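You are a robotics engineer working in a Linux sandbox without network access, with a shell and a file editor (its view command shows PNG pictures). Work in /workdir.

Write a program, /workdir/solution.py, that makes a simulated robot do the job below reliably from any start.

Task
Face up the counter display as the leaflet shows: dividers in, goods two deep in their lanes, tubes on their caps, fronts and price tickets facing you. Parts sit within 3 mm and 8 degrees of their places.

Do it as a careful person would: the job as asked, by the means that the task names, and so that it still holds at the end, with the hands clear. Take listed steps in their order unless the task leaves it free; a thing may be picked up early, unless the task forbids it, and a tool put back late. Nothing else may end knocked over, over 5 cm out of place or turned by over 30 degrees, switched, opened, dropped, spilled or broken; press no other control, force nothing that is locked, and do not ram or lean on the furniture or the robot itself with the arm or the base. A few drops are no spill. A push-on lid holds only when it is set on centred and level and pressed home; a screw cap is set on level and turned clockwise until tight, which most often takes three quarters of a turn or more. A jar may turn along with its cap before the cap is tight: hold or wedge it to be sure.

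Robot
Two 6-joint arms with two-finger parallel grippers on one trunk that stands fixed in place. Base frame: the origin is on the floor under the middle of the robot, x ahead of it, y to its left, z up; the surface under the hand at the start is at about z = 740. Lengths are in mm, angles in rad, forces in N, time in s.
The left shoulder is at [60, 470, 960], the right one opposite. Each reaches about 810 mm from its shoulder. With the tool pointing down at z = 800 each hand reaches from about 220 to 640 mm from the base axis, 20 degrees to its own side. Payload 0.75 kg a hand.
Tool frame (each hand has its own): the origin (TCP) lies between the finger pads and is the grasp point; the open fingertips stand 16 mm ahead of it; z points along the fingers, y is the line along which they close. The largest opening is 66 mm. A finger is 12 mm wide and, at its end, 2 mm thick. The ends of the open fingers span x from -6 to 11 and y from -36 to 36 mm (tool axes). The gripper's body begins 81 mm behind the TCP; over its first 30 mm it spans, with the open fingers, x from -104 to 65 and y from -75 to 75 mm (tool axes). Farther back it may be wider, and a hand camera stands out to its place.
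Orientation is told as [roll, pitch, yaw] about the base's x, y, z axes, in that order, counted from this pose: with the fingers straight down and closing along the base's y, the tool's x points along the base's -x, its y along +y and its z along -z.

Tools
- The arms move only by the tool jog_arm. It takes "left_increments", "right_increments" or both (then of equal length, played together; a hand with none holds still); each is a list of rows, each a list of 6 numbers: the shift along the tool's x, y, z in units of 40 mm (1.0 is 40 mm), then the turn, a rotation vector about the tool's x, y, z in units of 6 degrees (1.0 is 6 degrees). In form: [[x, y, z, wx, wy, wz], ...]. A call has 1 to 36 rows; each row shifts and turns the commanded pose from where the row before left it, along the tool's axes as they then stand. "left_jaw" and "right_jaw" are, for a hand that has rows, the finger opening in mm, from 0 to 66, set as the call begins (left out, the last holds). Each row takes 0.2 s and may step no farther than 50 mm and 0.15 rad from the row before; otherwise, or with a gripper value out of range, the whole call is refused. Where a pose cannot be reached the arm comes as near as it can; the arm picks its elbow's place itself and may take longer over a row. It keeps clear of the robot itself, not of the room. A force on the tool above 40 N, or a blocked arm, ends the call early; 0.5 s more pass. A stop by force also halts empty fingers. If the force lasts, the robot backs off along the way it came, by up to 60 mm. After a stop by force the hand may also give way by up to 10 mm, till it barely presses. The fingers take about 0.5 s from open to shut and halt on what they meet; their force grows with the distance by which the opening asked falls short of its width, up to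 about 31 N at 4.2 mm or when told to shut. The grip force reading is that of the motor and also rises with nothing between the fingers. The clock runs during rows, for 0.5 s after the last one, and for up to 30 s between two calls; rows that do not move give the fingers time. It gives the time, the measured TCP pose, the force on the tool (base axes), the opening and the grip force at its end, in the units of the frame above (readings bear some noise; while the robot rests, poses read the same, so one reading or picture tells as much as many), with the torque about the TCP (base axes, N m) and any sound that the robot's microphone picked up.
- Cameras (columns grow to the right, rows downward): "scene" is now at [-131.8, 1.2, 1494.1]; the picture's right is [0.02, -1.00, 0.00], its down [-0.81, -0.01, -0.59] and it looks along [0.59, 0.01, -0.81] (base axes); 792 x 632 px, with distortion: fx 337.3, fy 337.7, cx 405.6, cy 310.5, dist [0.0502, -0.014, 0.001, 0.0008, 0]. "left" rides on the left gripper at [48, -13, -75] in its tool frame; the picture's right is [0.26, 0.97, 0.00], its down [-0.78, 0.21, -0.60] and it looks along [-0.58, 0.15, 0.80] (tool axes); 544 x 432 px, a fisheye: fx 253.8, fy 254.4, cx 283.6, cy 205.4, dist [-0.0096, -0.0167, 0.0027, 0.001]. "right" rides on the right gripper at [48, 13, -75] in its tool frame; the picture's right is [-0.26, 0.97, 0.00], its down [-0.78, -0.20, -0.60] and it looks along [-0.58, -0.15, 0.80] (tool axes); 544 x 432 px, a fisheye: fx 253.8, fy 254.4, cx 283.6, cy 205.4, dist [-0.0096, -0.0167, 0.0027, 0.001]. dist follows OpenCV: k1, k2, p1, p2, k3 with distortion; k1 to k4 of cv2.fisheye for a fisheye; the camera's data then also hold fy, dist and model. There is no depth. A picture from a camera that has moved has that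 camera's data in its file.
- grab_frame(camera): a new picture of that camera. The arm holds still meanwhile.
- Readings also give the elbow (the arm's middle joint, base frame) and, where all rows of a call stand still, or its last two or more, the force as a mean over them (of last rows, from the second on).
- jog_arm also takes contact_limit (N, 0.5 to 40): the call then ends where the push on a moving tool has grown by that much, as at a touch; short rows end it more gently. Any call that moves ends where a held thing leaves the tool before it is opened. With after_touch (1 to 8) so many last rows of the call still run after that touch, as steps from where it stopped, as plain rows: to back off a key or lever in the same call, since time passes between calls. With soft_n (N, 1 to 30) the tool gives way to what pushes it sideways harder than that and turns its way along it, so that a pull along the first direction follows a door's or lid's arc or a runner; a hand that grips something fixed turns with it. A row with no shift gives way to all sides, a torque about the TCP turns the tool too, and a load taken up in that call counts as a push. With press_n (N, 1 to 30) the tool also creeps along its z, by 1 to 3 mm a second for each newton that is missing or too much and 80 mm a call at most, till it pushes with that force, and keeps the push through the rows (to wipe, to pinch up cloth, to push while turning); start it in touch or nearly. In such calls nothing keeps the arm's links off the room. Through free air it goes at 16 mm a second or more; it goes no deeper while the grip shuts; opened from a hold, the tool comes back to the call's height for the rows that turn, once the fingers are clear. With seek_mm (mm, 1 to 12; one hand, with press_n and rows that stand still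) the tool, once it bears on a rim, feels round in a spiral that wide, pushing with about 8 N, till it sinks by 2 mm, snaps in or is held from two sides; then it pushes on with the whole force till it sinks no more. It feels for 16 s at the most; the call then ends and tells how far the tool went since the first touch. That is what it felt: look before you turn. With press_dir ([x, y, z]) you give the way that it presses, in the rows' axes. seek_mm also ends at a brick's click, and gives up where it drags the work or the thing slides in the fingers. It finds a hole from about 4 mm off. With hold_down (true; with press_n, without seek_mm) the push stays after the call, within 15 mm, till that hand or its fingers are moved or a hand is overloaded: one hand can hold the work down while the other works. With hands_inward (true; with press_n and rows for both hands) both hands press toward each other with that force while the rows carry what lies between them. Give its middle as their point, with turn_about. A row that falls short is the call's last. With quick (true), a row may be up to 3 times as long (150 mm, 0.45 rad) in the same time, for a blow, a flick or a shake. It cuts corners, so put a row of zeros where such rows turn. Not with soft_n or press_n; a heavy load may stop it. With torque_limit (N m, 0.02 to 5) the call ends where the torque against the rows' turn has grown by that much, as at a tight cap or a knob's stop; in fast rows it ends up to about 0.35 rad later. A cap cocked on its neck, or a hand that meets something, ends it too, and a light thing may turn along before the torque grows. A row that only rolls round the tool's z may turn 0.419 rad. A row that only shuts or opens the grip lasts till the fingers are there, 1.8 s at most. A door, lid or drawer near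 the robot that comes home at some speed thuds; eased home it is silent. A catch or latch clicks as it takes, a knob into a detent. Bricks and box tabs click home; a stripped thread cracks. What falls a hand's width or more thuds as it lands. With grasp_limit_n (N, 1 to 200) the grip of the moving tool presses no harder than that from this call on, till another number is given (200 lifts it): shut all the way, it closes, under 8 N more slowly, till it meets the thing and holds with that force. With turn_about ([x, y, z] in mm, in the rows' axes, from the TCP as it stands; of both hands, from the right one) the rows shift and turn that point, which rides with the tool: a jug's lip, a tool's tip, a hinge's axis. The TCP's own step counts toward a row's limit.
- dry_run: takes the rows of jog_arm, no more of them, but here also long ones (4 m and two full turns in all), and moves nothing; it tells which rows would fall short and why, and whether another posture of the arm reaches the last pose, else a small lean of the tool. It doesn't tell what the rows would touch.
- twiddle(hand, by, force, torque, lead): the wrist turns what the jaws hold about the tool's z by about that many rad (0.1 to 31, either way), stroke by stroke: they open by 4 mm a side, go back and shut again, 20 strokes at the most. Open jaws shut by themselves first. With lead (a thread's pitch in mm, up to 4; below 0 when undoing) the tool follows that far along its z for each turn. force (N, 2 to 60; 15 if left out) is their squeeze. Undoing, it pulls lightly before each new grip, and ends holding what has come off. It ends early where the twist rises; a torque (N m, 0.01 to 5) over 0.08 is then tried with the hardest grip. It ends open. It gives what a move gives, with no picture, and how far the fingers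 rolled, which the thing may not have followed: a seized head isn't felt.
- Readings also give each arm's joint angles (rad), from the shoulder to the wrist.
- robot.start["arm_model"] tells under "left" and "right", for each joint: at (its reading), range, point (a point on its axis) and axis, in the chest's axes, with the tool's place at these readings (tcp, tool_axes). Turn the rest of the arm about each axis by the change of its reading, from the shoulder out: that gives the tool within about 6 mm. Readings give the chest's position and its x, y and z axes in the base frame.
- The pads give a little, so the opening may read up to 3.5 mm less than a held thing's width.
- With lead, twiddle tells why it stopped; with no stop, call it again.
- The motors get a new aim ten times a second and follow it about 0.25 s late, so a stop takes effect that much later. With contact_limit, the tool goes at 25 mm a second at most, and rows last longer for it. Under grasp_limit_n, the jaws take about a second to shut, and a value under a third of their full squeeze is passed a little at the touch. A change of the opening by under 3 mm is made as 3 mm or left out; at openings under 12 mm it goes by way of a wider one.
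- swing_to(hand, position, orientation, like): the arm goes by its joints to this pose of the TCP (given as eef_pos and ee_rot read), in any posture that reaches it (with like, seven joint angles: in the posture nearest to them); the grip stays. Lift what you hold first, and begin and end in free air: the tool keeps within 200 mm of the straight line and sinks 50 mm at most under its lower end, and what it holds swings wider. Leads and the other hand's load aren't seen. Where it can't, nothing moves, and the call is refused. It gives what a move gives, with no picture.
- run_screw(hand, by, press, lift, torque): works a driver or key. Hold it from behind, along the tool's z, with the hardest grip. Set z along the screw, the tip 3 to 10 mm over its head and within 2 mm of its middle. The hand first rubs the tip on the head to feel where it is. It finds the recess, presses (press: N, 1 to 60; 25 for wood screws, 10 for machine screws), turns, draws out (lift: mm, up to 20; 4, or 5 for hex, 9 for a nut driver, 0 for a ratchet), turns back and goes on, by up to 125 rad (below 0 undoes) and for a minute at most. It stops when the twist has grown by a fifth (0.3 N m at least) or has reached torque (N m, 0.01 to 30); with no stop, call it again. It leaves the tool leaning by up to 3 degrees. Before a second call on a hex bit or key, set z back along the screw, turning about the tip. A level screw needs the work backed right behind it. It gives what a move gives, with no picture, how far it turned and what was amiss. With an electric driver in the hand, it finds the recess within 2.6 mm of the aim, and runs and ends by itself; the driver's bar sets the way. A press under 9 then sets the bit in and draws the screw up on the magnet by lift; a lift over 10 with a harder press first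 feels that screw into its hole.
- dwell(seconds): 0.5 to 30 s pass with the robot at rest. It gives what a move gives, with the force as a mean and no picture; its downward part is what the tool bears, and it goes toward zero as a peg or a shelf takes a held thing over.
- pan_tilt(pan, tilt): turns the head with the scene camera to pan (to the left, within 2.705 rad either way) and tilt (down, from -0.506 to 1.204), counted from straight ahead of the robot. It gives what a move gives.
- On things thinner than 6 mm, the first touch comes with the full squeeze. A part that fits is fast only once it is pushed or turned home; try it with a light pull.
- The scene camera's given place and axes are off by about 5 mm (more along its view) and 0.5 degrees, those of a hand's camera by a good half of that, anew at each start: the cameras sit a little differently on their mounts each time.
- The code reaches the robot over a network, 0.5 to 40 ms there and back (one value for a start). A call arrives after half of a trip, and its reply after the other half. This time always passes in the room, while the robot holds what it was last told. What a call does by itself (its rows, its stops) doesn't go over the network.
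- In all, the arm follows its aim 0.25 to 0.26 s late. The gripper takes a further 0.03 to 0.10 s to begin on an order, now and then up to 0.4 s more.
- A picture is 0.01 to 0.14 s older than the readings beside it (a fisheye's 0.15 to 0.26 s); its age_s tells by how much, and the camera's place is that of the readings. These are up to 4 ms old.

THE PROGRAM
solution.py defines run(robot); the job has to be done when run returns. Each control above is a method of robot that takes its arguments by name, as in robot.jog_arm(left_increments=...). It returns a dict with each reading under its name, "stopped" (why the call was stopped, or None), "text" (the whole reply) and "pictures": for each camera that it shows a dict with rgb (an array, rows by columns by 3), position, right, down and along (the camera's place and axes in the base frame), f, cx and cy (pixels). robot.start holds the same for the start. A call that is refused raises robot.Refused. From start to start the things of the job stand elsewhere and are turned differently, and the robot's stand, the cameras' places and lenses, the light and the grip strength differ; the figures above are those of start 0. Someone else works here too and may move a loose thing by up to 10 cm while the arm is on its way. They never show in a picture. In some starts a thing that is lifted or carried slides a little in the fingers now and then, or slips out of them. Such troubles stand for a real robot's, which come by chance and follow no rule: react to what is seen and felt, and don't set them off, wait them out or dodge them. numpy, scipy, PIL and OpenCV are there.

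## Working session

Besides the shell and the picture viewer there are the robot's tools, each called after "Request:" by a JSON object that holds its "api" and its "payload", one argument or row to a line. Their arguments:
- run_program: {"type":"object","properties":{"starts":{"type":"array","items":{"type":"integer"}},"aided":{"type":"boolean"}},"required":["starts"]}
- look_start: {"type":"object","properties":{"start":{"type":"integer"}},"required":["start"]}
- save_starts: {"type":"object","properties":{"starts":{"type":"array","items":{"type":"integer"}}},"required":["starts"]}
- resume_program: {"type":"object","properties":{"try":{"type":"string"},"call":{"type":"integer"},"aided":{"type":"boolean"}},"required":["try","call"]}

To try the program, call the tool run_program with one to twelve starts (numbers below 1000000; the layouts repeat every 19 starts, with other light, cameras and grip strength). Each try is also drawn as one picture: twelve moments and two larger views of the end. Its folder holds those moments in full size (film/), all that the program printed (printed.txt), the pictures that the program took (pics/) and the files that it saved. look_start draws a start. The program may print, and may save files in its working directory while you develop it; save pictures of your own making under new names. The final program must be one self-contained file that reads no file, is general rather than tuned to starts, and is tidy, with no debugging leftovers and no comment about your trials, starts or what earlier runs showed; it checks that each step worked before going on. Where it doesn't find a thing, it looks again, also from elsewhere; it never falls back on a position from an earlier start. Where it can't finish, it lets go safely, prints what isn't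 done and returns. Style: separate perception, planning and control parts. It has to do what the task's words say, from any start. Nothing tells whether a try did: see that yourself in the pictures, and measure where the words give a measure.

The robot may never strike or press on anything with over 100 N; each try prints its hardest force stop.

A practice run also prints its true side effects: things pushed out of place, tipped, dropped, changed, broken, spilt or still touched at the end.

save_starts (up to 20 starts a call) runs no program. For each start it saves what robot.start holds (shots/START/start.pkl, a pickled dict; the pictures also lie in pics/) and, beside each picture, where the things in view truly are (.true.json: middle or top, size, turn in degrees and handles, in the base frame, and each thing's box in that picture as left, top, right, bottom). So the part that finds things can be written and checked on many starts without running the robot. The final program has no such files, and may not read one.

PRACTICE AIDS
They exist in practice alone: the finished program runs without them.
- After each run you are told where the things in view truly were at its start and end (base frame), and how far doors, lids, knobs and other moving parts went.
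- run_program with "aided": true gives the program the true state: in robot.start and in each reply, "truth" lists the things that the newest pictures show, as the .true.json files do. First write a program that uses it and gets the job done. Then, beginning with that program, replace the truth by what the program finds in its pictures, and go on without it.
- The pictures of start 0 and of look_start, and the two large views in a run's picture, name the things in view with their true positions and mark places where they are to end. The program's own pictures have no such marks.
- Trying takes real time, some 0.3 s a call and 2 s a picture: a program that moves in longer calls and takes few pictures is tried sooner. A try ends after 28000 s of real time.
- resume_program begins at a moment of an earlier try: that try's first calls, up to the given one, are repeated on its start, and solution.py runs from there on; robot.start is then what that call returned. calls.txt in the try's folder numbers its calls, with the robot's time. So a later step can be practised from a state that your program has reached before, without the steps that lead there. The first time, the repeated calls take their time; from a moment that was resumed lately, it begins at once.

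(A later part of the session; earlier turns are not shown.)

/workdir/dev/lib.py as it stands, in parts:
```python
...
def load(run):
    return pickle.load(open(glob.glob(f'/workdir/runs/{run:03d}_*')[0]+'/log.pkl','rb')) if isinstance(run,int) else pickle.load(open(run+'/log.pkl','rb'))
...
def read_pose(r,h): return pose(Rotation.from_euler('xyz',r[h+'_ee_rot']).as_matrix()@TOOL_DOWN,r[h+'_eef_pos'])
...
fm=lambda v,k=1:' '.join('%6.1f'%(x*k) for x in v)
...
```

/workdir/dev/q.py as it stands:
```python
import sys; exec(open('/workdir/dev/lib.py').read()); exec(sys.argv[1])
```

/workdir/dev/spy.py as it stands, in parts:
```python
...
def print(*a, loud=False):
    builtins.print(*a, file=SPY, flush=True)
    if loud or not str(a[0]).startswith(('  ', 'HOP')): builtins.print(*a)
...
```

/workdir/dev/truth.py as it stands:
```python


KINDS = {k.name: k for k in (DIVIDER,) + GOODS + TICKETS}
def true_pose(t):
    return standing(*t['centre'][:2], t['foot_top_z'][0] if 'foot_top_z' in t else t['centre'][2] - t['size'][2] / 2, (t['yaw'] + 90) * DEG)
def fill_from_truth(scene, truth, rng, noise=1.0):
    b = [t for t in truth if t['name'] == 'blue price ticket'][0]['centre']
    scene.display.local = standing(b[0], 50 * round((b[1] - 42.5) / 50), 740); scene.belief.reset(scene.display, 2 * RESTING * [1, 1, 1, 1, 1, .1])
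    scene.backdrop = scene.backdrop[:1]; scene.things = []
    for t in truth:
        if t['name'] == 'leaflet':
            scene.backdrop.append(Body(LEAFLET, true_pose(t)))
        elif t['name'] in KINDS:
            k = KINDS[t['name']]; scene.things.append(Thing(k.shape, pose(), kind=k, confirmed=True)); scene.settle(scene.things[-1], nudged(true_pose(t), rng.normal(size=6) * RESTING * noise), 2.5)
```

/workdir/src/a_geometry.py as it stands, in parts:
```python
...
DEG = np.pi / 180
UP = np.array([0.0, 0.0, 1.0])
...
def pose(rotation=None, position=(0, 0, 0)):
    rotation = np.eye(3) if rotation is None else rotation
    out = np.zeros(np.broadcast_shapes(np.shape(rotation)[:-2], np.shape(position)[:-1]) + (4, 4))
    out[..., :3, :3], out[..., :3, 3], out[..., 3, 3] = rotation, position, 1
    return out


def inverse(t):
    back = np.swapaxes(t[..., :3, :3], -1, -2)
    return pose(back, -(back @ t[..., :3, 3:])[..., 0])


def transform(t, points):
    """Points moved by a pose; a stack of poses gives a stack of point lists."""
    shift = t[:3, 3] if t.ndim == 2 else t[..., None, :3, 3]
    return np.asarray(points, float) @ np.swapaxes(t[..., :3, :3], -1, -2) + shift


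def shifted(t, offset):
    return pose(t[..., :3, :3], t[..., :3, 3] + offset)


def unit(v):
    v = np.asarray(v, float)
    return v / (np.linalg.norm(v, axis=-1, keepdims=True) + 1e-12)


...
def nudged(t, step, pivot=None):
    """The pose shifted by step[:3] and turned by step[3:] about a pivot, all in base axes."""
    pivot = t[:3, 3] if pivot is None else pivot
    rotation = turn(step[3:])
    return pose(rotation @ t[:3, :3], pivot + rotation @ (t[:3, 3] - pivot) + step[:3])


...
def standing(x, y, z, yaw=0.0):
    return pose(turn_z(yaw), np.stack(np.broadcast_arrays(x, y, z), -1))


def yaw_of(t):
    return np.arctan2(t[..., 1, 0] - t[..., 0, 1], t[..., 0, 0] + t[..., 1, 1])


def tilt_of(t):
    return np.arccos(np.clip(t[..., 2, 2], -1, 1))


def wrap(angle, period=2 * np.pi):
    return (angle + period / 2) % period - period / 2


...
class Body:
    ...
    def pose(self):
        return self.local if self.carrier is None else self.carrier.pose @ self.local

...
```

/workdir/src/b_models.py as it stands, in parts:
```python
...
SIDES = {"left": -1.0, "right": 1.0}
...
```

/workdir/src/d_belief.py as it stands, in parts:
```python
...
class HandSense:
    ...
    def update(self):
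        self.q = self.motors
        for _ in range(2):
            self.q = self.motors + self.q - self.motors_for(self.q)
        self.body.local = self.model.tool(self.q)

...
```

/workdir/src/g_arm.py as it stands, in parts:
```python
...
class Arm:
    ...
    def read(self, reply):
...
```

```bash
cd /workdir && grep -n "" runs/017_start3/spy.txt | sed -n '1,400p' | grep -A14 -m1 "HOP.*white tube" | cut -c1-170; echo; tail -22 runs/017_start4/spy.txt | cut -c1-170
```

```text
76:HOP #187 t=332 white tube         [ 370. -424.] -> spot             (  20 -280   -7) r h171 tilt  0 az  90 lift 30 tw 0 lean 0 cost 11.4
77:  #191 r d 0.6/0.1 [] err   4.5  -3.9  -0.3 yaw  -1.6 tilt 0/0.0 at   7.4 -520.6  -0.8 [wt LOST] 0.7s
78:the white tube has moved
79:  #194 l d 0.8/0.3 [D90] err   4.5  -3.9  -0.3 yaw  -1.6 tilt 0/0.0 at   7.4 -520.6  -0.8 1.0s
80:  #196 l d 0.9/0.1 [D83] err   6.6  -4.3   0.5 yaw  10.0 tilt 0/0.0 at   9.5 -521.0   0.0 [wt found] 1.0s
81:  #199 r d 0.9/0.2 [*wt65] err   4.7  -3.6   0.5 yaw   1.2 tilt 0/0.0 at   7.5 -520.3   0.0 0.2s
82:HOP #199 t=371 white tube         [ 371. -424.] -> spot             (  20 -280   -7) r h171 tilt  0 az  90 lift 30 tw 0 lean 0 cost 11.4
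83:  #202 r d 0.3/0.2 [D75] err   4.5  -3.6   0.5 yaw   1.0 tilt 0/0.0 at   7.2 -520.3   0.0 [wt LOST] 0.9s
84:the white tube has moved
85:  #205 l d 0.4/0.1 [D85 wt38] err   4.5  -3.6   0.5 yaw   1.0 tilt 0/0.0 at   7.2 -520.3   0.1 1.0s
86:  #208 r d 0.1/0.1 [D72] err   4.5  -3.6   0.5 yaw   1.0 tilt 0/0.0 at   7.2 -520.3   0.1 0.9s
87:  #211 l d 0.4/0.1 [D89] err   4.5  -3.6   0.5 yaw   1.0 tilt 0/0.0 at   7.2 -520.3   0.1 1.0s
88:  #213 l d 0.3/0.1 [D91] err   4.2  -2.8   0.4 yaw  10.0 tilt 0/0.0 at   7.0 -519.5  -0.0 [wt found] 0.8s
89:  #216 r d 0.2/0.1 [*wt55] err   4.7  -3.3   0.4 yaw   2.8 tilt 0/0.0 at   7.5 -520.0  -0.0 0.3s
90:HOP #216 t=415 white tube         [ 371. -423.] -> spot             (  20 -280   -7) r h171 tilt  0 az  90 lift 30 tw 0 lean 0 cost 11.4

  #242 r d 1.0/0.2 [D86 *gsb79] err   7.8  -0.7   0.9 yaw   0.2 tilt 0/0.0 at 193.2 -119.7  30.0 0.5s
  #244 r d 0.1/0.1 [D87 *gsb80] err   7.6  -0.7   0.9 yaw   0.2 tilt 0/0.0 at 193.1 -119.8  29.9 0.7s
  PLACED: off 0.7 mm 0.1 deg
HOP #244 t=478 white tube         [311. 379.] -> back of lane 3   ( 194  -40    0) l h 92 tilt 62 az  90 lift 30 tw 0 lean 0 cost 10.1
  #251 l d 1.1/0.1 [D85 wpt42 *wt69] err   4.7  -1.4  -0.3 yaw   0.1 tilt 0/0.0 at -53.8 280.3   0.1 0.4s
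  #253 l d 0.4/0.0 [D92 wpt43 *wt54] err   4.7  -1.4  -0.3 yaw  -0.0 tilt 0/0.0 at -53.9 280.2   0.1 0.3s
  #259 l d 0.2/0.0 [D99 *wt69] err   5.4  -2.2   0.3 yaw  -0.4 tilt 0/0.4 at -57.0 232.9  52.7 in hand   1.2   0.2  -1.2| -0.5  -0.6   0.2 0.7s
  holds: gap 34.7 (width 32.8) grip 33.1
  #263 l d 1.6/0.4 [D71 *wt67] err   9.0   1.6   6.5 yaw  -6.1 tilt 1/2.2 at 196.3   6.5 115.1 in hand   2.1  -1.2  -6.3| -5.4   1.3   2.7 [wt JUMP 6] 1.6s
  #265 l d 0.8/0.1 [D81 *wt67] err   9.0   2.0   5.8 yaw  -6.3 tilt 1/0.7 at 192.6 -41.4  43.3 in hand   2.3  -1.2  -6.5| -5.6   1.4   2.8 0.8s
  #273 l d 0.3/0.1 [D78 *wt60] err   9.8   2.4   6.0 yaw  -6.6 tilt 0/0.8 at 195.6 -40.9  35.5 in hand   2.3  -1.2  -6.6| -5.7   1.6   2.9 0.6s
  #275 l d 0.2/0.0 [D81 *wt63] err   9.1   2.4   5.8 yaw  -6.5 tilt 0/1.3 at 196.3 -42.4  35.3 in hand   2.4  -1.3  -6.5| -5.7   1.5   2.9 0.6s
  #285 l d 0.1/0.0 [D80 *wt62] err   9.9   2.2   6.4 yaw  -6.7 tilt 1/0.4 at 195.1 -41.9  35.9 in hand   2.4  -1.3  -6.6| -5.7   1.5   2.8 0.5s
  #289 l d 0.2/0.0 [D77 *wt62] err   9.4   2.2   6.3 yaw  -5.8 tilt 1/0.8 at 195.2 -40.9  35.9 in hand   2.3  -1.3  -6.8| -5.8   1.6   2.8 0.6s
  #291 l d 0.1/0.0 [D80 *wt62] err   8.9   2.4   6.3 yaw  -5.7 tilt 0/0.6 at 195.5 -40.8  35.9 in hand   2.3  -1.4  -6.9| -5.8   1.7   2.7 0.6s
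  #301 l d 0.3/0.0 [D79 *wt61] err   9.4   2.1   6.1 yaw  -6.7 tilt 0/0.8 at 195.5 -41.1  35.6 in hand   2.3  -1.4  -6.9| -5.8   1.7   2.7 0.7s
  #303 l d 0.0/0.0 [D79 *wt64] err   9.6   2.9   6.0 yaw  -5.7 tilt 0/0.8 at 195.4 -41.4  35.5 in hand   2.3  -1.4  -6.9| -5.8   1.8   2.6 0.7s
  #312 l d 0.2/0.0 [D78 *wt63] err   9.2   1.9   6.0 yaw  -6.0 tilt 0/0.8 at 194.8 -40.9  35.5 in hand   2.4  -1.5  -6.9| -5.9   1.8   2.4 1.3s
  #314 l d 0.1/0.0 [D81 *wt64] err   9.7   1.7   6.2 yaw  -6.2 tilt 1/1.0 at 195.5 -42.4  35.7 in hand   2.5  -1.5  -6.9| -6.0   1.7   2.3 0.8s
STOPPED 315 jog_arm stopped in row 1 (left hand): the force on the tool passed its limit at 48 N (the readings are from after the stop); the commanded pose is now the mea
Not done: the left arm was stopped: stopped in row 1 (left hand): the force on the tool passed its limit at 48 N (the readings are from after the stop); the commanded pos
END calls 315 t 591 real 562 cpu 97
```

```bash
cd /workdir && grep -E "^HOP|PLACED|DIVERT|^[A-Za-z]" runs/017_start0/spy.txt | cut -c1-135 | awk '/PLACED|moved/{printf " %s\n",$0; p=0; next}{if(p)printf "\n"; printf "%s",$0; p=1}' | sed 's/  */ /g' | cut -c1-150
```

```text
HOP #34 t=80 lane divider [334. -76.] -> groove 3 ( 168 -80 180) r h 47 tilt 15 az 180 lift 30 tw 0 lean 0 cost 3.9 PLACED: off 0.1 mm 0.0 deg
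HOP #77 t=152 lane divider [ 406. -355.] -> groove 2 ( 168 0 0) r h 47 tilt 42 az 0 lift 30 tw 0 lean 0 cost 3.7 PLACED: off 0.0 mm 0.0 deg
HOP #108 t=209 lane divider [346. 143.] -> spot ( -46 243 43) l h 47 tilt 0 az 0 lift 30 tw 0 lean 0 cost 8.5
HOP #134 t=258 lane divider [370. 192.] -> groove 1 ( 168 80 0) l h 47 tilt 42 az 0 lift 30 tw 0 lean 0 cost 3.2 PLACED: off 0.0 mm 0.0 deg
HOP #159 t=297 navy tube [ 512. -303.] -> back of lane 2 ( 194 40 0) r h 92 tilt 68 az 0 lift 30 tw 0 lean 0 cost 7.7 PLACED: off 0.5 mm 0.9 deg
HOP #188 t=358 orange tube [473. 238.] -> back of lane 1 ( 194 120 0) l h 92 tilt 62 az 105 lift 30 tw 0 lean 0 cost 5.9 PLACED: off 1.2 mm 0.9 deg
HOP #221 t=427 white tube [ 503. -458.] -> spot ( 73 -400 20) r h171 tilt 0 az 90 lift 30 tw 0 lean 0 cost 9.7 the white tube has moved
HOP #239 t=482 white tube [ 503. -458.] -> spot ( 73 -400 20) r h171 tilt 0 az 90 lift 30 tw 0 lean 0 cost 9.7 the white tube has moved
HOP #246 t=497 white tube [ 503. -458.] -> spot ( 73 -400 20) r h171 tilt 0 az 90 lift 30 tw 0 lean 0 cost 9.7 the white tube has moved
HOP #259 t=527 white tube [ 503. -458.] -> spot ( 73 -400 20) r h171 tilt 0 az 90 lift 30 tw 0 lean 0 cost 9.7 the white tube has moved
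HOP #290 t=613 white tube [ 503. -458.] -> spot ( 73 -400 20) r h171 tilt 0 az 90 lift 30 tw 0 lean 0 cost 9.7 the white tube has moved
HOP #300 t=643 white tube [ 503. -458.] -> spot ( 73 -400 20) r h171 tilt 0 az 90 lift 30 tw 0 lean 0 cost 9.7 the white tube has moved
HOP #315 t=678 white tube [346. 313.] -> spot ( -71 177 38) l h171 tilt 0 az 90 lift 30 tw 0 lean 0 cost 10.4 the white tube has moved
HOP #337 t=736 white tube [353. 315.] -> spot ( -71 177 38) l h171 tilt 0 az 90 lift 30 tw 0 lean 0 cost 10.5 the white tube has moved
HOP #362 t=806 white tube [353. 315.] -> spot ( -71 177 38) l h171 tilt 0 az 90 lift 30 tw 0 lean 0 cost 10.4 the white tube has moved
HOP #386 t=862 white tube [ 503. -458.] -> spot ( 73 -400 20) r h171 tilt 0 az 90 lift 30 tw 0 lean 0 cost 9.7 the white tube has moved
HOP #401 t=896 white tube [353. 314.] -> spot ( -71 177 38) l h171 tilt 0 az 90 lift 30 tw 0 lean 0 cost 10.4 the white tube has moved
HOP #416 t=932 white tube [353. 315.] -> spot ( -71 177 38) l h171 tilt 0 az 90 lift 30 tw 0 lean 0 cost 10.4
HOP #445 t=986 white tube [347. 129.] -> back of lane 3 ( 194 -40 0) r h 92 tilt 56 az 60 lift 30 tw 0 lean 0 cost 4.3 PLACED: off 5.5 mm 0.2 deg
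HOP #509 t=1095 white tube [612. -93.] -> back of lane 3 ( 194 -40 0) r h 92 tilt 56 az 60 lift 56 tw 0 lean 0 cost 3.7 PLACED: off 3.6 mm 1.2 deg
HOP #554 t=1173 white tube [610. -92.] -> back of lane 3 ( 194 -40 0) r h 92 tilt 56 az 60 lift 56 tw 0 lean 0 cost 3.7 PLACED: off 5.3 mm 0.8 deg
HOP #598 t=1250 white tube [612. -93.] -> back of lane 3 ( 194 -40 0) r h 92 tilt 56 az 60 lift 56 tw 0 lean 0 cost 3.7 PLACED: off 4.1 mm 0.9 deg
HOP #633 t=1311 white tube [611. -92.] -> back of lane 3 ( 194 -40 0) r h 92 tilt 56 az 60 lift 56 tw 0 lean 0 cost 3.7 PLACED: off 4.1 mm 0.4 deg
HOP #672 t=1376 white tube [610. -90.] -> back of lane 3 ( 194 -40 0) r h 92 tilt 56 az 60 lift 56 tw 0 lean 0 cost 3.7 PLACED: off 5.2 mm 0.7 deg
HOP #716 t=1453 green serum box [ 596. -328.] -> spot ( 140 -296 -131) r h116 tilt 0 az 0 lift 30 tw 0 lean 0 cost 7.
HOP #748 t=1513 green serum box [ 550. -347.] -> back of lane 4 ( 194 -120 0) r h116 tilt 62 az 90 lift 30 tw 0 lean 0 cost 2. PLACED: off 1.2 mm 0.2 
HOP #784 t=1586 green serum box [618. 287.] -> spot ( -57 260 87) l h116 tilt 25 az 180 lift 30 tw 0 lean 0 cost 16.1
HOP #815 t=1644 green serum box [356. 208.] -> front of lane 4 ( 137 -120 0) r h116 tilt 62 az 0 lift 30 tw 0 lean 0 cost 10.6 PLACED: off 0.6 mm 0.2 
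HOP #851 t=1720 orange tube [ 610. -462.] -> front of lane 1 ( 137 120 0) r h 92 tilt 62 az 30 lift 30 tw 0 lean 0 cost 34
Not done: the fingers did not close on the orange tube
END calls 861 t 1750 real 1710 cpu 304
```

```bash
cd /workdir/dev && grep -A32 "HOP #445" ../runs/017_start0/spy.txt | cut -c1-150 | sed 's/  */ /g' | head -24; python q.py "
ims=[]
for run,cs in (('017_start3',(191,)),('017_start4',(251,253,259,263,273)),('017_start0',(449,451,456))):
    L=load('/workdir/runs/'+run); N=[n['call'] for n in L['notes'] if n['kind']=='pic']
    for c in cs:
        c=min(N,key=lambda n:abs(n-c)); v,B,al=replay(L,c); im=show(v,[b for b in B if b.shape is GOODS[2].shape],al,1); cv2.putText(im,run[-1]+':'+str(c),(4,22),0,.7,(0,255,255),2); ims.append(im)
tile(ims,'a.png',3)"
```

```text
HOP #445 t=986 white tube [347. 129.] -> back of lane 3 ( 194 -40 0) r h 92 tilt 56 az 60 lift 30 tw 0 lean 0 cost 4.3
 #450 r d 0.5/0.2 [D71 *wt80] err 7.4 1.4 -0.2 yaw -0.5 tilt 0/0.0 at -68.1 179.5 0.1 0.4s
 #452 r d 0.3/0.1 [D64 *wt71] err 7.4 1.3 -0.2 yaw -0.7 tilt 0/0.0 at -68.1 179.4 0.1 0.6s
 #458 r d 0.1/0.0 [*wt73] err 6.1 -0.1 3.0 yaw -1.3 tilt 1/3.6 at -67.5 141.9 60.5 in hand 1.7 -0.3 -1.7| 0.5 2.1 3.2 1.7s
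 holds: gap 39.4 (width 39.3) grip 30.9
 #461 r d 0.2/0.2 [D83 *wt83] err 6.1 -0.2 2.7 yaw -0.8 tilt 3/0.7 at 173.8 -71.9 115.4 in hand 1.7 -0.3 -1.5| 0.5 2.1 3.2 1.5s
 #463 r d 0.5/0.1 [D90 *wt75] err 5.8 -0.8 3.0 yaw -1.8 tilt 3/0.9 at 195.3 -35.9 46.6 in hand 1.7 -0.3 -1.6| 0.5 2.2 3.3 1.4s
 #466 r d 0.5/0.1 [D86 *wt71] err 5.5 -0.5 2.4 yaw -0.9 tilt 3/0.2 at 194.0 -38.8 34.0 in hand 1.7 -0.3 -1.6| 0.4 2.2 3.4 1.0s
 #472 r d 0.3/0.0 [D87 *wt70] err 5.3 0.1 2.3 yaw -1.2 tilt 4/0.5 at 195.1 -39.4 33.9 in hand 1.7 -0.3 -1.5| 0.4 2.3 3.4 1.3s
 #474 r d 0.2/0.0 [D87 *wt70] err 5.8 0.7 2.1 yaw -1.6 tilt 3/0.3 at 195.0 -39.5 32.7 in hand 1.7 -0.4 -1.5| 0.3 2.3 3.3 1.4s
 #479 r d 0.1/0.0 [D88 *wt69] err 5.8 1.0 1.9 yaw -1.3 tilt 3/0.5 at 194.9 -39.0 33.5 in hand 1.6 -0.4 -1.5| 0.3 2.3 3.3 1.3s
 #481 r d 0.3/0.1 [D89 *wt68] err 5.9 0.7 2.1 yaw -1.1 tilt 2/0.4 at 193.8 -40.2 32.7 in hand 1.6 -0.4 -1.5| 0.3 2.3 3.2 1.6s
 #484 r d 0.7/0.1 [D88 *wt67] err 5.2 -0.7 1.6 yaw -1.1 tilt 3/0.6 at 195.5 -40.2 34.2 in hand 1.6 -0.5 -1.6| 0.2 2.3 3.1 1.4s
 #487 r d 0.5/0.1 [D85 *wt68] err 5.8 -0.2 1.7 yaw -1.4 tilt 2/0.6 at 194.3 -39.3 34.3 in hand 1.5 -0.4 -1.6| 0.2 2.3 3.1 1.3s
 #489 r d 0.2/0.0 [D89 *wt67] err 5.0 0.4 1.8 yaw -0.7 tilt 2/0.8 at 193.7 -39.6 32.4 in hand 1.5 -0.4 -1.6| 0.2 2.3 3.1 1.2s
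 #495 r d 0.1/0.0 [D87 *wt67] err 5.6 0.4 2.4 yaw -1.1 tilt 3/0.8 at 195.2 -39.9 34.0 in hand 1.5 -0.4 -1.7| 0.2 2.3 3.1 1.6s
 #497 r d 0.2/0.0 [D87 *wt67] err 5.1 -0.0 1.9 yaw -0.7 tilt 2/0.4 at 194.8 -38.4 32.5 in hand 1.5 -0.4 -1.7| 0.1 2.3 3.1 1.2s
 #500 r d 1.5/0.3 [D87 *wt61] err 7.0 -1.3 0.4 yaw -0.1 tilt 0/0.0 at 198.6 -42.4 30.0 [wt JUMP 5] 1.3s
 #502 r d 1.4/0.3 [D87 *wt63] err 7.0 -1.3 0.4 yaw -0.1 tilt 0/0.0 at 198.6 -42.4 30.0 1.3s
 PLACED: off 5.5 mm 0.2 deg
 #505 r d 1.1/0.1 [D86 ld47 *wt75] err 7.0 -1.3 0.4 yaw -0.1 tilt 0/0.0 at 198.6 -42.4 30.0 1.1s
 #507 r d 0.5/0.1 [D86 *wt48] err 7.0 -1.3 0.4 yaw -0.1 tilt 0/0.0 at 198.6 -42.4 30.0 0.8s
 #509 r d 0.4/0.1 [D92] err 7.0 -1.3 0.4 yaw -0.1 tilt 0/0.0 at 198.6 -42.4 30.0 0.8s
HOP #509 t=1095 white tube [612. -93.] -> back of lane 3 ( 194 -40 0) r h 92 tilt 56 az 60 lift 56 tw 0 lean 0 cost 3.7
```

View /workdir/v/a.png

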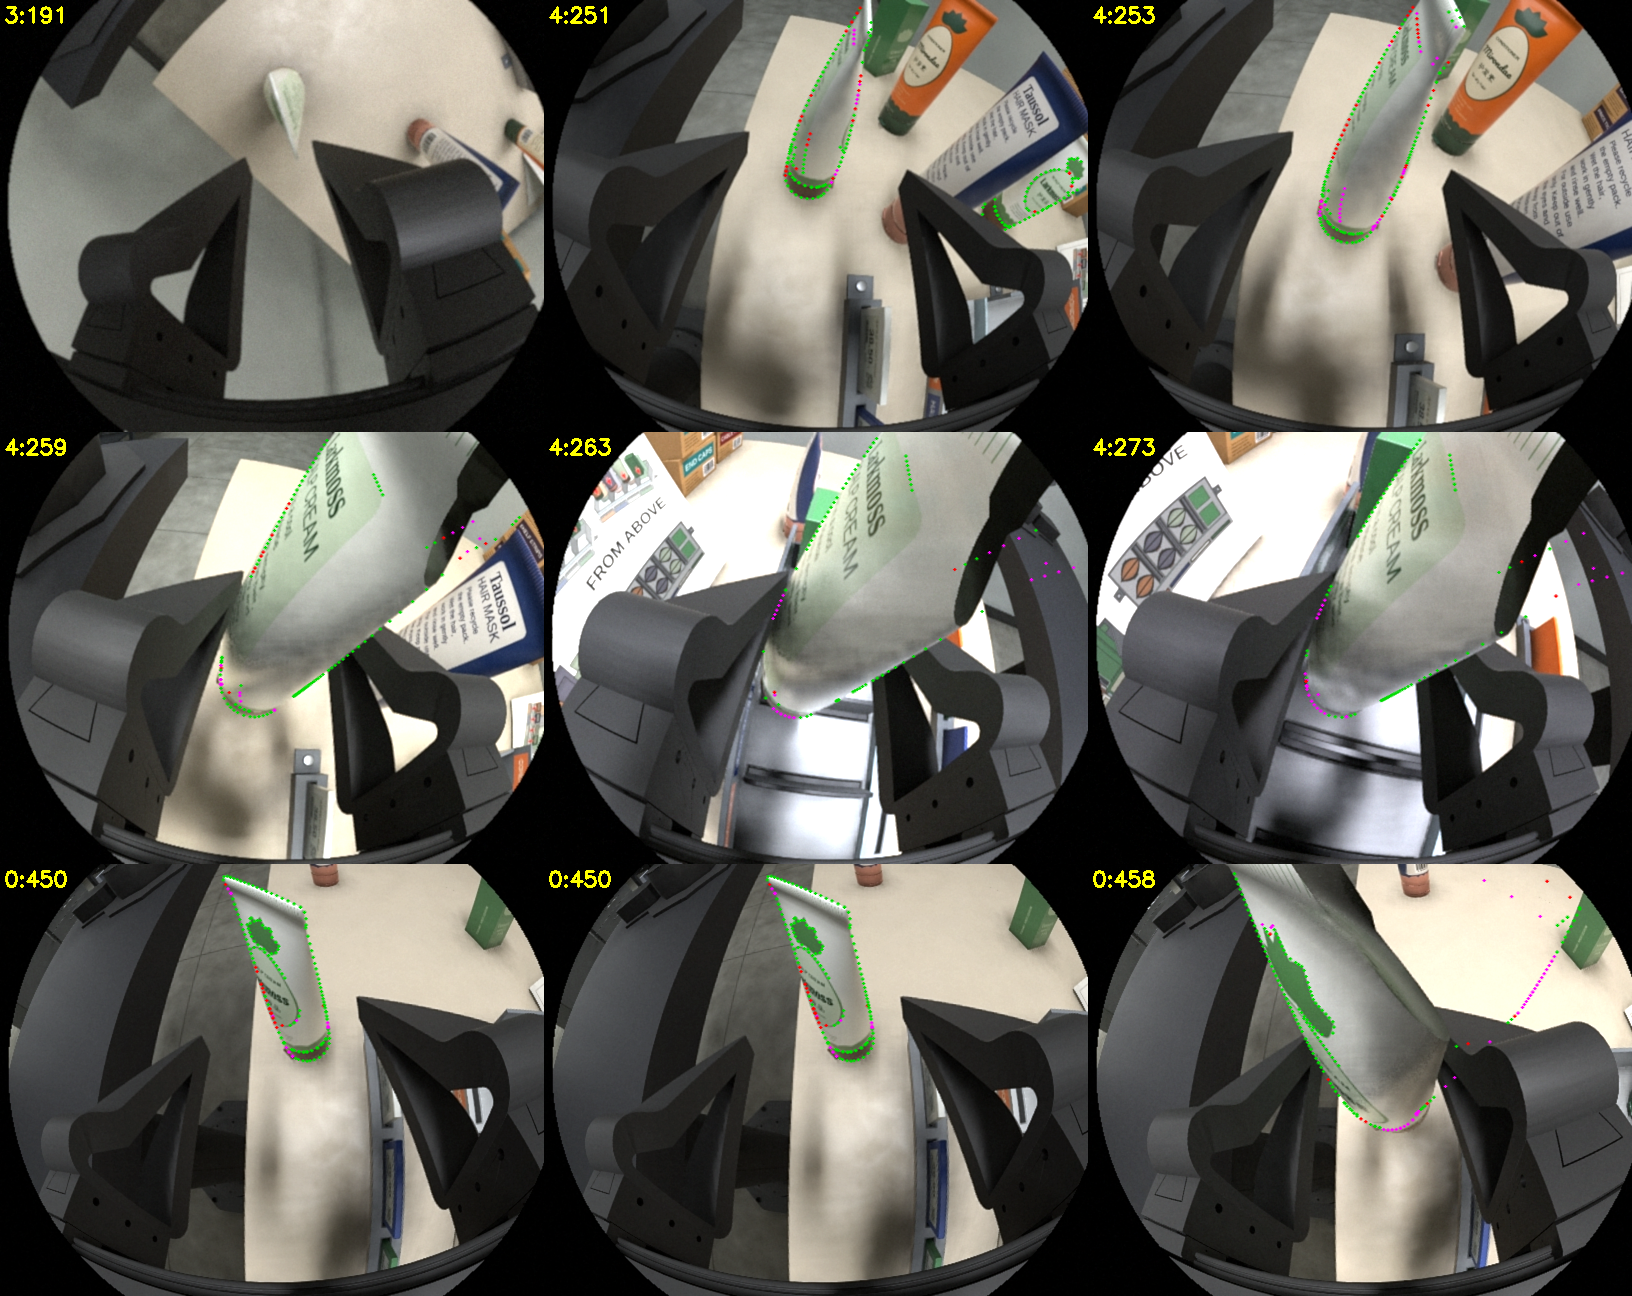

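```bash
cd /workdir/dev && cat > an6.py <<'E'
exec(open('/workdir/dev/lib.py').read()); import sys,re
def motors(L,call,h):
    for e in L['log'][:call][::-1]:
        if 't' in e.get('reply',{}): return read_pose(e['reply'],h)
for run in sys.argv[1:]:
    L=load('/workdir/runs/'+run); N=L['notes']; H=[i for i,n in enumerate(N) if n['kind']=='hop']+[len(N)]
    b=[t for t in L['start']['truth'] if t['name']=='blue price ticket'][0]['centre']; Dt=standing(b[0],50*round((b[1]-42.5)/50),740)
    for i,j in zip(H,H[1:]):
        tx=N[i]['text']; name=tx[:19].split('[')[0].strip()
        if 'tube' not in name: continue
        P=[n for n in N[i+1:j]]; h=P[0]['hand']; c0,c1=N[i]['call'],N[j]['call'] if j<len(N) else len(L['log'])
        jaws=[(c+1,L['log'][c]['kw'][h+'_jaw']) for c in range(c0,c1) if h+'_jaw' in L['log'][c]['kw']]
        if len(jaws)<3: continue
        close,opn=jaws[1][0],jaws[2][0]; pre=[n for n in P if n['call']<close][-1]; rel=[n for n in P if n['call']<opn][-1]; post=[n for n in P if n['call']>opn][1]; first=[n for n in P if n['call']>close][0]
        k=min([k for k,t in enumerate(pre['things']) if t[0]==name],key=lambda k:np.linalg.norm(pre['things'][k][1][:3,3]-pre['tool'][:3,3]))
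        tool=pre['tool']@inverse(motors(L,pre['call'],h))@motors(L,close,h); raw=inverse(tool)@pre['things'][k][1]
        hh=float(re.search(r'h *(\d+)',tx[40:]).group(1)); pinch=transform(raw,(0,0,hh)); sh=np.array([0,-pinch[1],0]); foot=raw[:3,3]
        tip=nudged(raw,np.r_[0,0,0,np.cross(pinch-foot,sh)/hh**2]); slide=shifted(raw,sh)
        tr=min([t for t in L['log'][post['call']-1]['reply']['truth'] if t['name']==name],key=lambda t:np.linalg.norm(t['centre'][:2]-post['things'][k][1][:2,3]))
        T=post['display']@inverse(Dt)@true_pose(tr)@pose(None,(1.4,0,0)); est=post['things'][k][1]
        y=unit(rel['tool'][:3,1]*[1,1,0]); x=np.cross(y,UP); x*=np.sign(x@(rel['tool'][:3,2]-.3*rel['tool'][:3,0]) or 1); A=np.array([x,y])
        e=lambda p:fm(A@(T[:3,3]-p[:3,3]))
        print(run[-1],'%4d'%c0,name[0],re.search(r'[lr] h.*az *\d+',tx).group(0),'tw',re.search(r'tw (\S+)',tx).group(1),'S' if 'spot' in tx else 'L','dy%5.1f'%pinch[1],'| tip',e(rel['tool']@tip),'| vis',e(rel['things'][k][1]),'| post',e(est),'| yaw tip %4.1f vis %4.1f'%tuple(wrap(yaw_of(T)-yaw_of(p))/DEG for p in (rel['tool']@tip,rel['things'][k][1])),'tilt',[t for t in L['log'][rel['call']-1]['reply']['truth'] if t['name']==name and np.linalg.norm(np.array(t['centre'])-tr['centre'])<20][0]['tilt'],'%.1f'%(tilt_of(rel['tool']@tip)/DEG))
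E
python an6.py 017_start0 017_start2 017_start4 017_start5 | sed 's/   */ /g'
```

```text
0 159 n r h 92 tilt 68 az 0 tw 0 L dy -1.1 | tip -1.7 1.2 | vis 0.7 0.3 | post 0.3 -0.3 | yaw tip 1.0 vis 1.0 tilt 1 1.3
0 188 o l h 92 tilt 62 az 105 tw 0 L dy -0.3 | tip -0.4 -1.3 | vis 0.8 -0.5 | post 0.2 -1.2 | yaw tip 0.3 vis 1.9 tilt 1 0.9
0 416 w l h171 tilt 0 az 90 tw 0 S dy -1.9 | tip 1.2 2.2 | vis 0.9 1.9 | post 0.1 -0.4 | yaw tip -0.3 vis 0.4 tilt 1 0.6
0 445 w r h 92 tilt 56 az 60 tw 0 L dy -0.7 | tip 1.9 0.9 | vis -1.2 4.6 | post 0.3 -0.4 | yaw tip -1.0 vis 0.5 tilt 2 2.6
0 509 w r h 92 tilt 56 az 60 tw 0 L dy -1.7 | tip 0.5 2.9 | vis 1.3 4.4 | post 0.0 0.3 | yaw tip -0.9 vis -0.2 tilt 1 0.3
0 554 w r h 92 tilt 56 az 60 tw 0 L dy -0.6 | tip 1.2 2.2 | vis 1.2 5.1 | post 0.4 0.7 | yaw tip -0.4 vis 0.1 tilt 2 1.5
0 598 w r h 92 tilt 56 az 60 tw 0 L dy -1.1 | tip 0.2 2.2 | vis 2.0 3.9 | post 0.4 0.6 | yaw tip 0.0 vis 0.3 tilt 1 0.3
0 633 w r h 92 tilt 56 az 60 tw 0 L dy -0.9 | tip 0.5 1.6 | vis 3.6 3.5 | post 0.4 0.6 | yaw tip -0.5 vis -0.4 tilt 2 1.4
0 672 w r h 92 tilt 56 az 60 tw 0 L dy -1.1 | tip -1.1 0.7 | vis 1.4 4.1 | post 0.0 0.6 | yaw tip -1.8 vis -1.0 tilt 2 2.3
2 179 n r h194 tilt 50 az 90 tw 0 L dy 0.3 | tip 1.4 -0.4 | vis 2.8 -0.0 | post 1.5 -0.2 | yaw tip 0.0 vis 0.1 tilt 1 0.8
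2 208 o l h 92 tilt 68 az 105 tw 0 L dy 0.9 | tip 1.2 -2.2 | vis 5.2 -0.3 | post 6.0 -0.3 | yaw tip 0.0 vis 1.8 tilt 1 1.3
2 239 w l h171 tilt 0 az 90 tw 0 S dy 1.6 | tip -0.7 -5.2 | vis 0.3 -2.6 | post 0.7 0.1 | yaw tip 0.0 vis -0.0 tilt 1 0.7
2 263 w r h171 tilt 25 az 90 tw 0 L dy 1.4 | tip 0.2 -2.5 | vis -1.0 -1.0 | post 0.1 -0.7 | yaw tip -0.3 vis -0.5 tilt 1 1.3
2 290 n r h 92 tilt 62 az 15 tw 0 L dy 0.2 | tip 0.2 -0.5 | vis 1.7 1.1 | post 0.8 -0.1 | yaw tip 0.8 vis 0.9 tilt 1 1.0
2 339 o r h191 tilt 0 az 90 tw 0 S dy 0.9 | tip -0.7 -0.7 | vis 0.0 0.1 | post 0.8 1.2 | yaw tip -0.2 vis 0.5 tilt 1 0.8
2 365 o r h 92 tilt 62 az 165 tw 0 L dy 1.8 | tip -1.5 -3.5 | vis 1.4 -1.2 | post 0.4 -1.0 | yaw tip 1.4 vis -0.0 tilt 0 1.3
2 449 w r h 92 tilt 56 az 0 tw 0 S dy -0.0 | tip -1.6 -1.1 | vis 2.1 -0.4 | post 0.1 -1.2 | yaw tip 0.2 vis -0.1 tilt 0 0.9
2 475 w r h171 tilt 25 az 90 tw 0 L dy -0.6 | tip 0.9 -2.4 | vis 1.3 -2.8 | post 0.7 0.7 | yaw tip -0.7 vis 0.0 tilt 2 1.2
2 504 w r h171 tilt 25 az 90 tw 0 L dy -0.9 | tip 0.7 1.1 | vis 0.8 0.9 | post 0.5 0.6 | yaw tip -0.2 vis 0.3 tilt 1 1.0
4 164 w l h164 tilt 62 az 90 tw -18 S dy 0.5 | tip -1.7 0.5 | vis -3.9 -0.3 | post 0.1 -0.4 | yaw tip -14.3 vis -1.6 tilt 1 1.8Traceback (most recent call last):
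  File "/workdir/dev/an6.py", line 14, in <module>
    close,opn=jaws[1][0],jaws[2][0]; pre=[n for n in P if n['call']<close][-1]; rel=[n for n in P if n['call']<opn][-1]; post=[n for n in P if n['call']>opn][1]; first=[n for n in P if n['call']>close][0]
                                                                                                                              ~~~~~~~~~~~~~~~~~~~~~~~~~~~~~~~^^^
IndexError: list index out of range
```

```bash
cd /workdir/dev && python - <<'E'
s=open('an6.py').read()
s=s.replace("if len(jaws)<3: continue","if len(jaws)<3 or len([n for n in P if n['call']>jaws[2][0]])<2: continue")
s=s.replace("tip=nudged(raw,np.r_[0,0,0,np.cross(pinch-foot,sh)/hh**2]); slide=shifted(raw,sh)","slide=shifted(raw,sh); ax=raw[:3,2]; tip=nudged(raw,np.r_[sh,np.cross(ax,unit(ax*[1,0,1]))],pinch)")
s=s.replace("'dy%5.1f'%pinch[1],'| tip',e(rel['tool']@tip)","'dy%5.1f roll %4.1f'%(pinch[1],ax[1]/DEG),'| slide',e(rel['tool']@slide),'| align',e(rel['tool']@tip)").replace(",'| yaw tip %4.1f vis %4.1f'%tuple(wrap(yaw_of(T)-yaw_of(p))/DEG for p in (rel['tool']@tip,rel['things'][k][1]))","")
open('an6.py','w').write(s)
E
python an6.py 017_start0 017_start2 017_start4 017_start5 | sed 's/   */ /g'
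```

```text
0 159 n r h 92 tilt 68 az 0 tw 0 L dy -1.1 roll -0.3 | slide -1.7 0.1 | align -1.7 0.6 | vis 0.7 0.3 | post 0.3 -0.3 tilt 1 1.2
0 188 o l h 92 tilt 62 az 105 tw 0 L dy -0.3 roll 0.2 | slide -0.4 -1.6 | align -0.4 -1.9 | vis 0.8 -0.5 | post 0.2 -1.2 tilt 1 1.2
0 416 w l h171 tilt 0 az 90 tw 0 S dy -1.9 roll 0.1 | slide 1.2 0.3 | align 1.2 0.0 | vis 0.9 1.9 | post 0.1 -0.4 tilt 1 1.0
0 445 w r h 92 tilt 56 az 60 tw 0 L dy -0.7 roll 0.3 | slide 1.9 0.2 | align 1.9 -0.2 | vis -1.2 4.6 | post 0.3 -0.4 tilt 2 3.2
0 509 w r h 92 tilt 56 az 60 tw 0 L dy -1.7 roll 0.4 | slide 0.5 1.2 | align 0.5 0.7 | vis 1.3 4.4 | post 0.0 0.3 tilt 1 1.3
0 554 w r h 92 tilt 56 az 60 tw 0 L dy -0.6 roll 0.3 | slide 1.2 1.6 | align 1.2 1.2 | vis 1.2 5.1 | post 0.4 0.7 tilt 2 2.1
0 598 w r h 92 tilt 56 az 60 tw 0 L dy -1.1 roll -0.0 | slide 0.2 1.1 | align 0.2 1.1 | vis 2.0 3.9 | post 0.4 0.6 tilt 1 1.0
0 633 w r h 92 tilt 56 az 60 tw 0 L dy -0.9 roll 0.2 | slide 0.5 0.7 | align 0.5 0.3 | vis 3.6 3.5 | post 0.4 0.6 tilt 2 2.0
0 672 w r h 92 tilt 56 az 60 tw 0 L dy -1.1 roll 0.2 | slide -1.1 -0.5 | align -1.1 -0.7 | vis 1.4 4.1 | post 0.0 0.6 tilt 2 3.0
2 179 n r h194 tilt 50 az 90 tw 0 L dy 0.3 roll 0.1 | slide 1.4 -0.1 | align 1.4 -0.3 | vis 2.8 -0.0 | post 1.5 -0.2 tilt 1 0.9
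2 208 o l h 92 tilt 68 az 105 tw 0 L dy 0.9 roll -0.2 | slide 1.2 -1.3 | align 1.2 -1.0 | vis 5.2 -0.3 | post 6.0 -0.3 tilt 1 0.9
2 239 w l h171 tilt 0 az 90 tw 0 S dy 1.6 roll -0.1 | slide -0.7 -3.6 | align -0.7 -3.5 | vis 0.3 -2.6 | post 0.7 0.1 tilt 1 0.2
2 263 w r h171 tilt 25 az 90 tw 0 L dy 1.4 roll 0.4 | slide 0.2 -1.1 | align 0.2 -2.2 | vis -1.0 -1.0 | post 0.1 -0.7 tilt 1 1.2
2 290 n r h 92 tilt 62 az 15 tw 0 L dy 0.2 roll 0.2 | slide 0.2 -0.3 | align 0.2 -0.6 | vis 1.7 1.1 | post 0.8 -0.1 tilt 1 1.0
2 339 o r h191 tilt 0 az 90 tw 0 S dy 0.9 roll -0.2 | slide -0.7 0.2 | align -0.7 0.7 | vis 0.0 0.1 | post 0.8 1.2 tilt 1 0.6
2 365 o r h 92 tilt 62 az 165 tw 0 L dy 1.8 roll 0.1 | slide -1.5 -1.7 | align -1.5 -1.8 | vis 1.4 -1.2 | post 0.4 -1.0 tilt 0 0.2
2 449 w r h 92 tilt 56 az 0 tw 0 S dy -0.0 roll -0.0 | slide -1.6 -1.1 | align -1.6 -1.0 | vis 2.1 -0.4 | post 0.1 -1.2 tilt 0 0.9
2 475 w r h171 tilt 25 az 90 tw 0 L dy -0.6 roll -0.1 | slide 0.9 -3.0 | align 0.9 -2.8 | vis 1.3 -2.8 | post 0.7 0.7 tilt 2 1.1
2 504 w r h171 tilt 25 az 90 tw 0 L dy -0.9 roll -0.4 | slide 0.7 0.2 | align 0.7 1.4 | vis 0.8 0.9 | post 0.5 0.6 tilt 1 1.0
4 164 w l h164 tilt 62 az 90 tw -18 S dy 0.5 roll -0.3 | slide -1.7 1.0 | align -1.7 2.0 | vis -3.9 -0.3 | post 0.1 -0.4 tilt 1 1.8
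5 145 w r h171 tilt 0 az 90 tw 0 S dy -0.2 roll 0.1 | slide -0.7 1.8 | align -0.7 1.6 | vis 0.4 -0.4 | post 0.8 0.6 tilt 0 0.5
5 167 w r h 92 tilt 62 az 150 tw 0 L dy 0.8 roll -0.1 | slide -3.3 -0.4 | align -3.3 -0.2 | vis 1.3 -1.7 | post 0.2 -0.1 tilt 1 1.7
5 197 w r h 92 tilt 68 az 150 tw 0 L dy 1.3 roll -0.2 | slide 0.4 -0.7 | align 0.4 -0.4 | vis 1.4 -1.6 | post 0.7 -0.7 tilt 1 1.3
5 223 n r h194 tilt 62 az 90 tw 0 S dy 0.2 roll 0.2 | slide 1.3 -1.5 | align 1.3 -2.2 | vis -0.2 2.7 | post 0.1 -0.4 tilt 1 1.7
5 247 n r h 92 tilt 68 az 165 tw 0 L dy 0.2 roll -0.4 | slide -0.7 -0.8 | align -0.7 -0.2 | vis 0.6 -0.5 | post 0.5 -0.7 tilt 1 0.8
5 276 o l h191 tilt 0 az 90 tw 0 S dy 0.3 roll -0.1 | slide 2.3 -0.2 | align 2.3 -0.0 | vis -0.3 2.6 | post 0.5 0.8 tilt 1 1.0
5 301 o l h 92 tilt 56 az 150 tw 0 L dy -1.3 roll 0.0 | slide 0.2 -0.5 | align 0.2 -0.6 | vis 1.4 -2.5 | post 0.9 -1.1 tilt 1 1.2
5 433 n l h 92 tilt 68 az 180 tw 0 S dy -0.8 roll 0.3 | slide -1.5 0.3 | align -1.5 -0.2 | vis 0.8 -0.1 | post -0.7 -0.2 tilt 0 0.6
5 457 n r h 92 tilt 62 az 165 tw 0 L dy 0.6 roll 0.6 | slide -0.0 -0.1 | align -0.0 -1.1 | vis 1.9 -0.1 | post 0.5 0.2 tilt 1 1.5
5 487 n r h 92 tilt 62 az 0 tw 0 L dy 1.4 roll -0.5 | slide 2.0 -0.3 | align 2.0 0.4 | vis 2.6 0.3 | post 1.2 0.3 tilt 1 0.7
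5 514 w l h 92 tilt 56 az 60 tw 0 S dy -0.4 roll 0.1 | slide 1.4 -0.1 | align 1.4 -0.2 | vis 0.7 1.9 | post -0.2 -0.5 tilt 1 1.5
5 542 w r h171 tilt 25 az 90 tw 0 L dy 0.4 roll 0.1 | slide -1.0 0.8 | align -1.0 0.6 | vis -0.9 0.9 | post -0.0 0.4 tilt 0 0.5
5 568 o r h184 tilt 38 az 90 tw 35 S dy -0.5 roll 0.2 | slide -1.2 -9.4 | align -1.2 -10.0 | vis -1.5 -6.4 | post -0.5 1.0 tilt 3 0.7
5 594 o l h184 tilt 74 az 90 tw 0 L dy -1.6 roll 0.3 | slide 5.2 -0.7 | align 5.2 -1.7 | vis 4.2 -0.9 | post 1.2 -0.8 tilt 1 0.6
5 624 o l h184 tilt 86 az 90 tw 0 L dy -1.2 roll 0.4 | slide 0.3 0.5 | align 0.3 -0.7 | vis -2.6 -2.6 | post -0.2 -0.7 tilt 1 0.8
5 650 o l h184 tilt 86 az 90 tw 0 L dy -1.2 roll 0.2 | slide 0.4 0.2 | align 0.4 -0.6 | vis -2.5 -2.4 | post -0.6 0.4 tilt 1 1.2
5 678 o l h184 tilt 86 az 90 tw 0 L dy -0.8 roll 0.1 | slide 0.8 0.5 | align 0.8 0.1 | vis -1.9 -2.4 | post -0.0 -0.7 tilt 1 1.8
5 704 o l h184 tilt 86 az 90 tw 0 L dy -1.4 roll 0.2 | slide 0.3 0.6 | align 0.3 -0.1 | vis -2.3 -2.2 | post -0.2 0.5 tilt 1 1.3
```

```bash
cd /workdir/dev && cat >> lib.py <<'E'
def events(run,thr=3):
    """truth changes of things that are far from both hands"""
    L=load('/workdir/runs/'+run); prev={}; tcp={h:np.array(L['start'][h+'_eef_pos']) for h in SIDES}; gap={h:66 for h in SIDES}; jaw=dict(gap); last=[]
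    known=[dict(t) for t in L['start']['truth']]
    for i,e in enumerate(L['log'],1):
        r=e.get('reply',{})
        for h in SIDES:
            if h+'_eef_pos' in r: tcp[h]=np.array(r[h+'_eef_pos'])
            jaw[h]=e['kw'].get(h+'_jaw',jaw[h])
        if r.get('sound'): print(i,'SOUND',r['sound'])
        todo=[]; free=list(known)
        for t in r.get('truth',[]):
            m=[k for k in free if k['name']==t['name'] and np.linalg.norm(np.subtract(k['centre'],t['centre']))<thr and abs(k['tilt']-t['tilt'])<4 and abs(wrap(k['yaw']-t['yaw'],360))<5]
            if m: free=[k for k in free if k is not m[0]]
            else: todo.append(t)
        for t in todo:
            m=[k for k in free if k['name']==t['name']]
            if not m: known.append(dict(t)); continue
            k=min(m,key=lambda k:np.linalg.norm(np.subtract(k['centre'],t['centre']))-1e3*k.get('held',0))
            held=any(jaw[h]==0 and np.linalg.norm(tcp[h]-t['centre'])<115 for h in SIDES)
            if not held and not k.get('held'): print(i,e['name'][:4],t['name'],k['centre'],k['yaw'],k['tilt'],'->',t['centre'],t['yaw'],t['tilt'],'| tcp',*[np.round(tcp[h]) for h in SIDES])
            k.update(t); k['held']=held
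    return L
E
python q.py "
for s in (0,2,3,4,5): print('==',s); L=events('017_start%d'%s)
calls('/workdir/runs/017_start5',728,735); print([l for l in L['log'][-1]['reply']['text'].split('\n') if not l.startswith(('left_','right_','chest','head','t:'))])
for c in (733,734,735): print([t for t in L['log'][c-1]['reply']['truth'] if t['name']=='orange tube'])
" | cut -c1-220
```

```text
== 0
855 jog_ white tube [499.0, -456.0, 825.0] 97.0 0 -> [501.0, -467.0, 827.0] 95.0 7 | tcp [ 248.  598. 1127.] [ 530. -462.  873.]
857 jog_ white tube [501.0, -467.0, 827.0] 95.0 7 -> [513.0, -462.0, 827.0] 93.0 9 | tcp [ 248.  598. 1127.] [ 573. -452.  848.]
859 jog_ orange tube [606.0, -459.0, 835.0] -111.0 0 -> [756.0, -491.0, 769.0] -92.0 89 | tcp [ 248.  598. 1127.] [ 605. -449.  830.]
859 jog_ white tube [513.0, -462.0, 827.0] 93.0 9 -> [554.0, -393.0, 763.0] -61.0 99 | tcp [ 248.  598. 1127.] [ 605. -449.  830.]
860 jog_ orange tube [756.0, -491.0, 769.0] -92.0 89 -> [771.0, -482.0, 760.0] -91.0 93 | tcp [ 248.  598. 1127.] [ 606. -448.  830.]
860 jog_ white tube [554.0, -393.0, 763.0] -61.0 99 -> [541.0, -363.0, 760.0] -78.0 93 | tcp [ 248.  598. 1127.] [ 606. -448.  830.]
== 2
558 jog_ blue price ticket [436.0, -109.0, 788.0] -90.0 11 -> [440.0, -109.0, 784.0] -90.0 0 | tcp [ 251.  606. 1132.] [ 440. -116.  820.]
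== 3
== 4
== 5
728 jog_a l 4 28.0 pos  557.4   65.9  974.1 rot   12.8   87.7  104.4 F   -1.0    1.0   -1.3 gap 28.2 0.0  
729 jog_a l 5  pos  561.5   70.6  969.1 rot   39.5   87.6  130.4 F    2.9   -0.3   -0.2 gap 28.2 0.1  
730 pic
731 jog_a l 10  pos  560.5   16.6  966.8 rot   46.0   87.7  136.8 F    0.6   -0.2   -1.4 gap 28.2 0.1  
732 pic
733 jog_a l 8  pos  558.8  -18.9  963.1 rot   48.9   87.5  139.0 F   -5.0    3.6   -0.8 gap 28.2 0.1  
734 jog_a l 4 0.0 pos  558.8  -18.9  963.3 rot   46.5   87.6  136.5 F   -4.9    2.9   -0.2 gap 4.5 32.6  
735 jog_a l 18  pos  558.3  -18.8 1016.1 rot   46.7   88.6  136.6 F   -0.2   -0.7   -0.1 gap 0.0 24.8 stopped in row 8 (left hand): the held thing left the tool; the commanded pose is now the measured one 
["left joints allow a turn about the tool's z of: [4.363, -1.571]", 'stopped in row 8 (left hand): the held thing left the tool; the commanded pose is now the measured one']
[{'name': 'orange tube', 'centre': [603.0, -29.0, 865.0], 'size': [67.0, 47.0, 190.0], 'yaw': -91.0, 'tilt': 0, 'foot_top_z': [770.0, 960.0]}, {'name': 'orange tube', 'centre': [547.0, -28.0, 865.0], 'size': [67.0, 47.0,
[{'name': 'orange tube', 'centre': [603.0, -29.0, 865.0], 'size': [67.0, 47.0, 190.0], 'yaw': -91.0, 'tilt': 0, 'foot_top_z': [770.0, 960.0]}, {'name': 'orange tube', 'centre': [547.0, -28.0, 865.0], 'size': [67.0, 47.0,
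[{'name': 'orange tube', 'centre': [603.0, -29.0, 865.0], 'size': [67.0, 47.0, 190.0], 'yaw': -91.0, 'tilt': 0, 'foot_top_z': [770.0, 960.0]}, {'name': 'orange tube', 'centre': [548.0, -30.0, 865.0], 'size': [67.0, 47.0,
```

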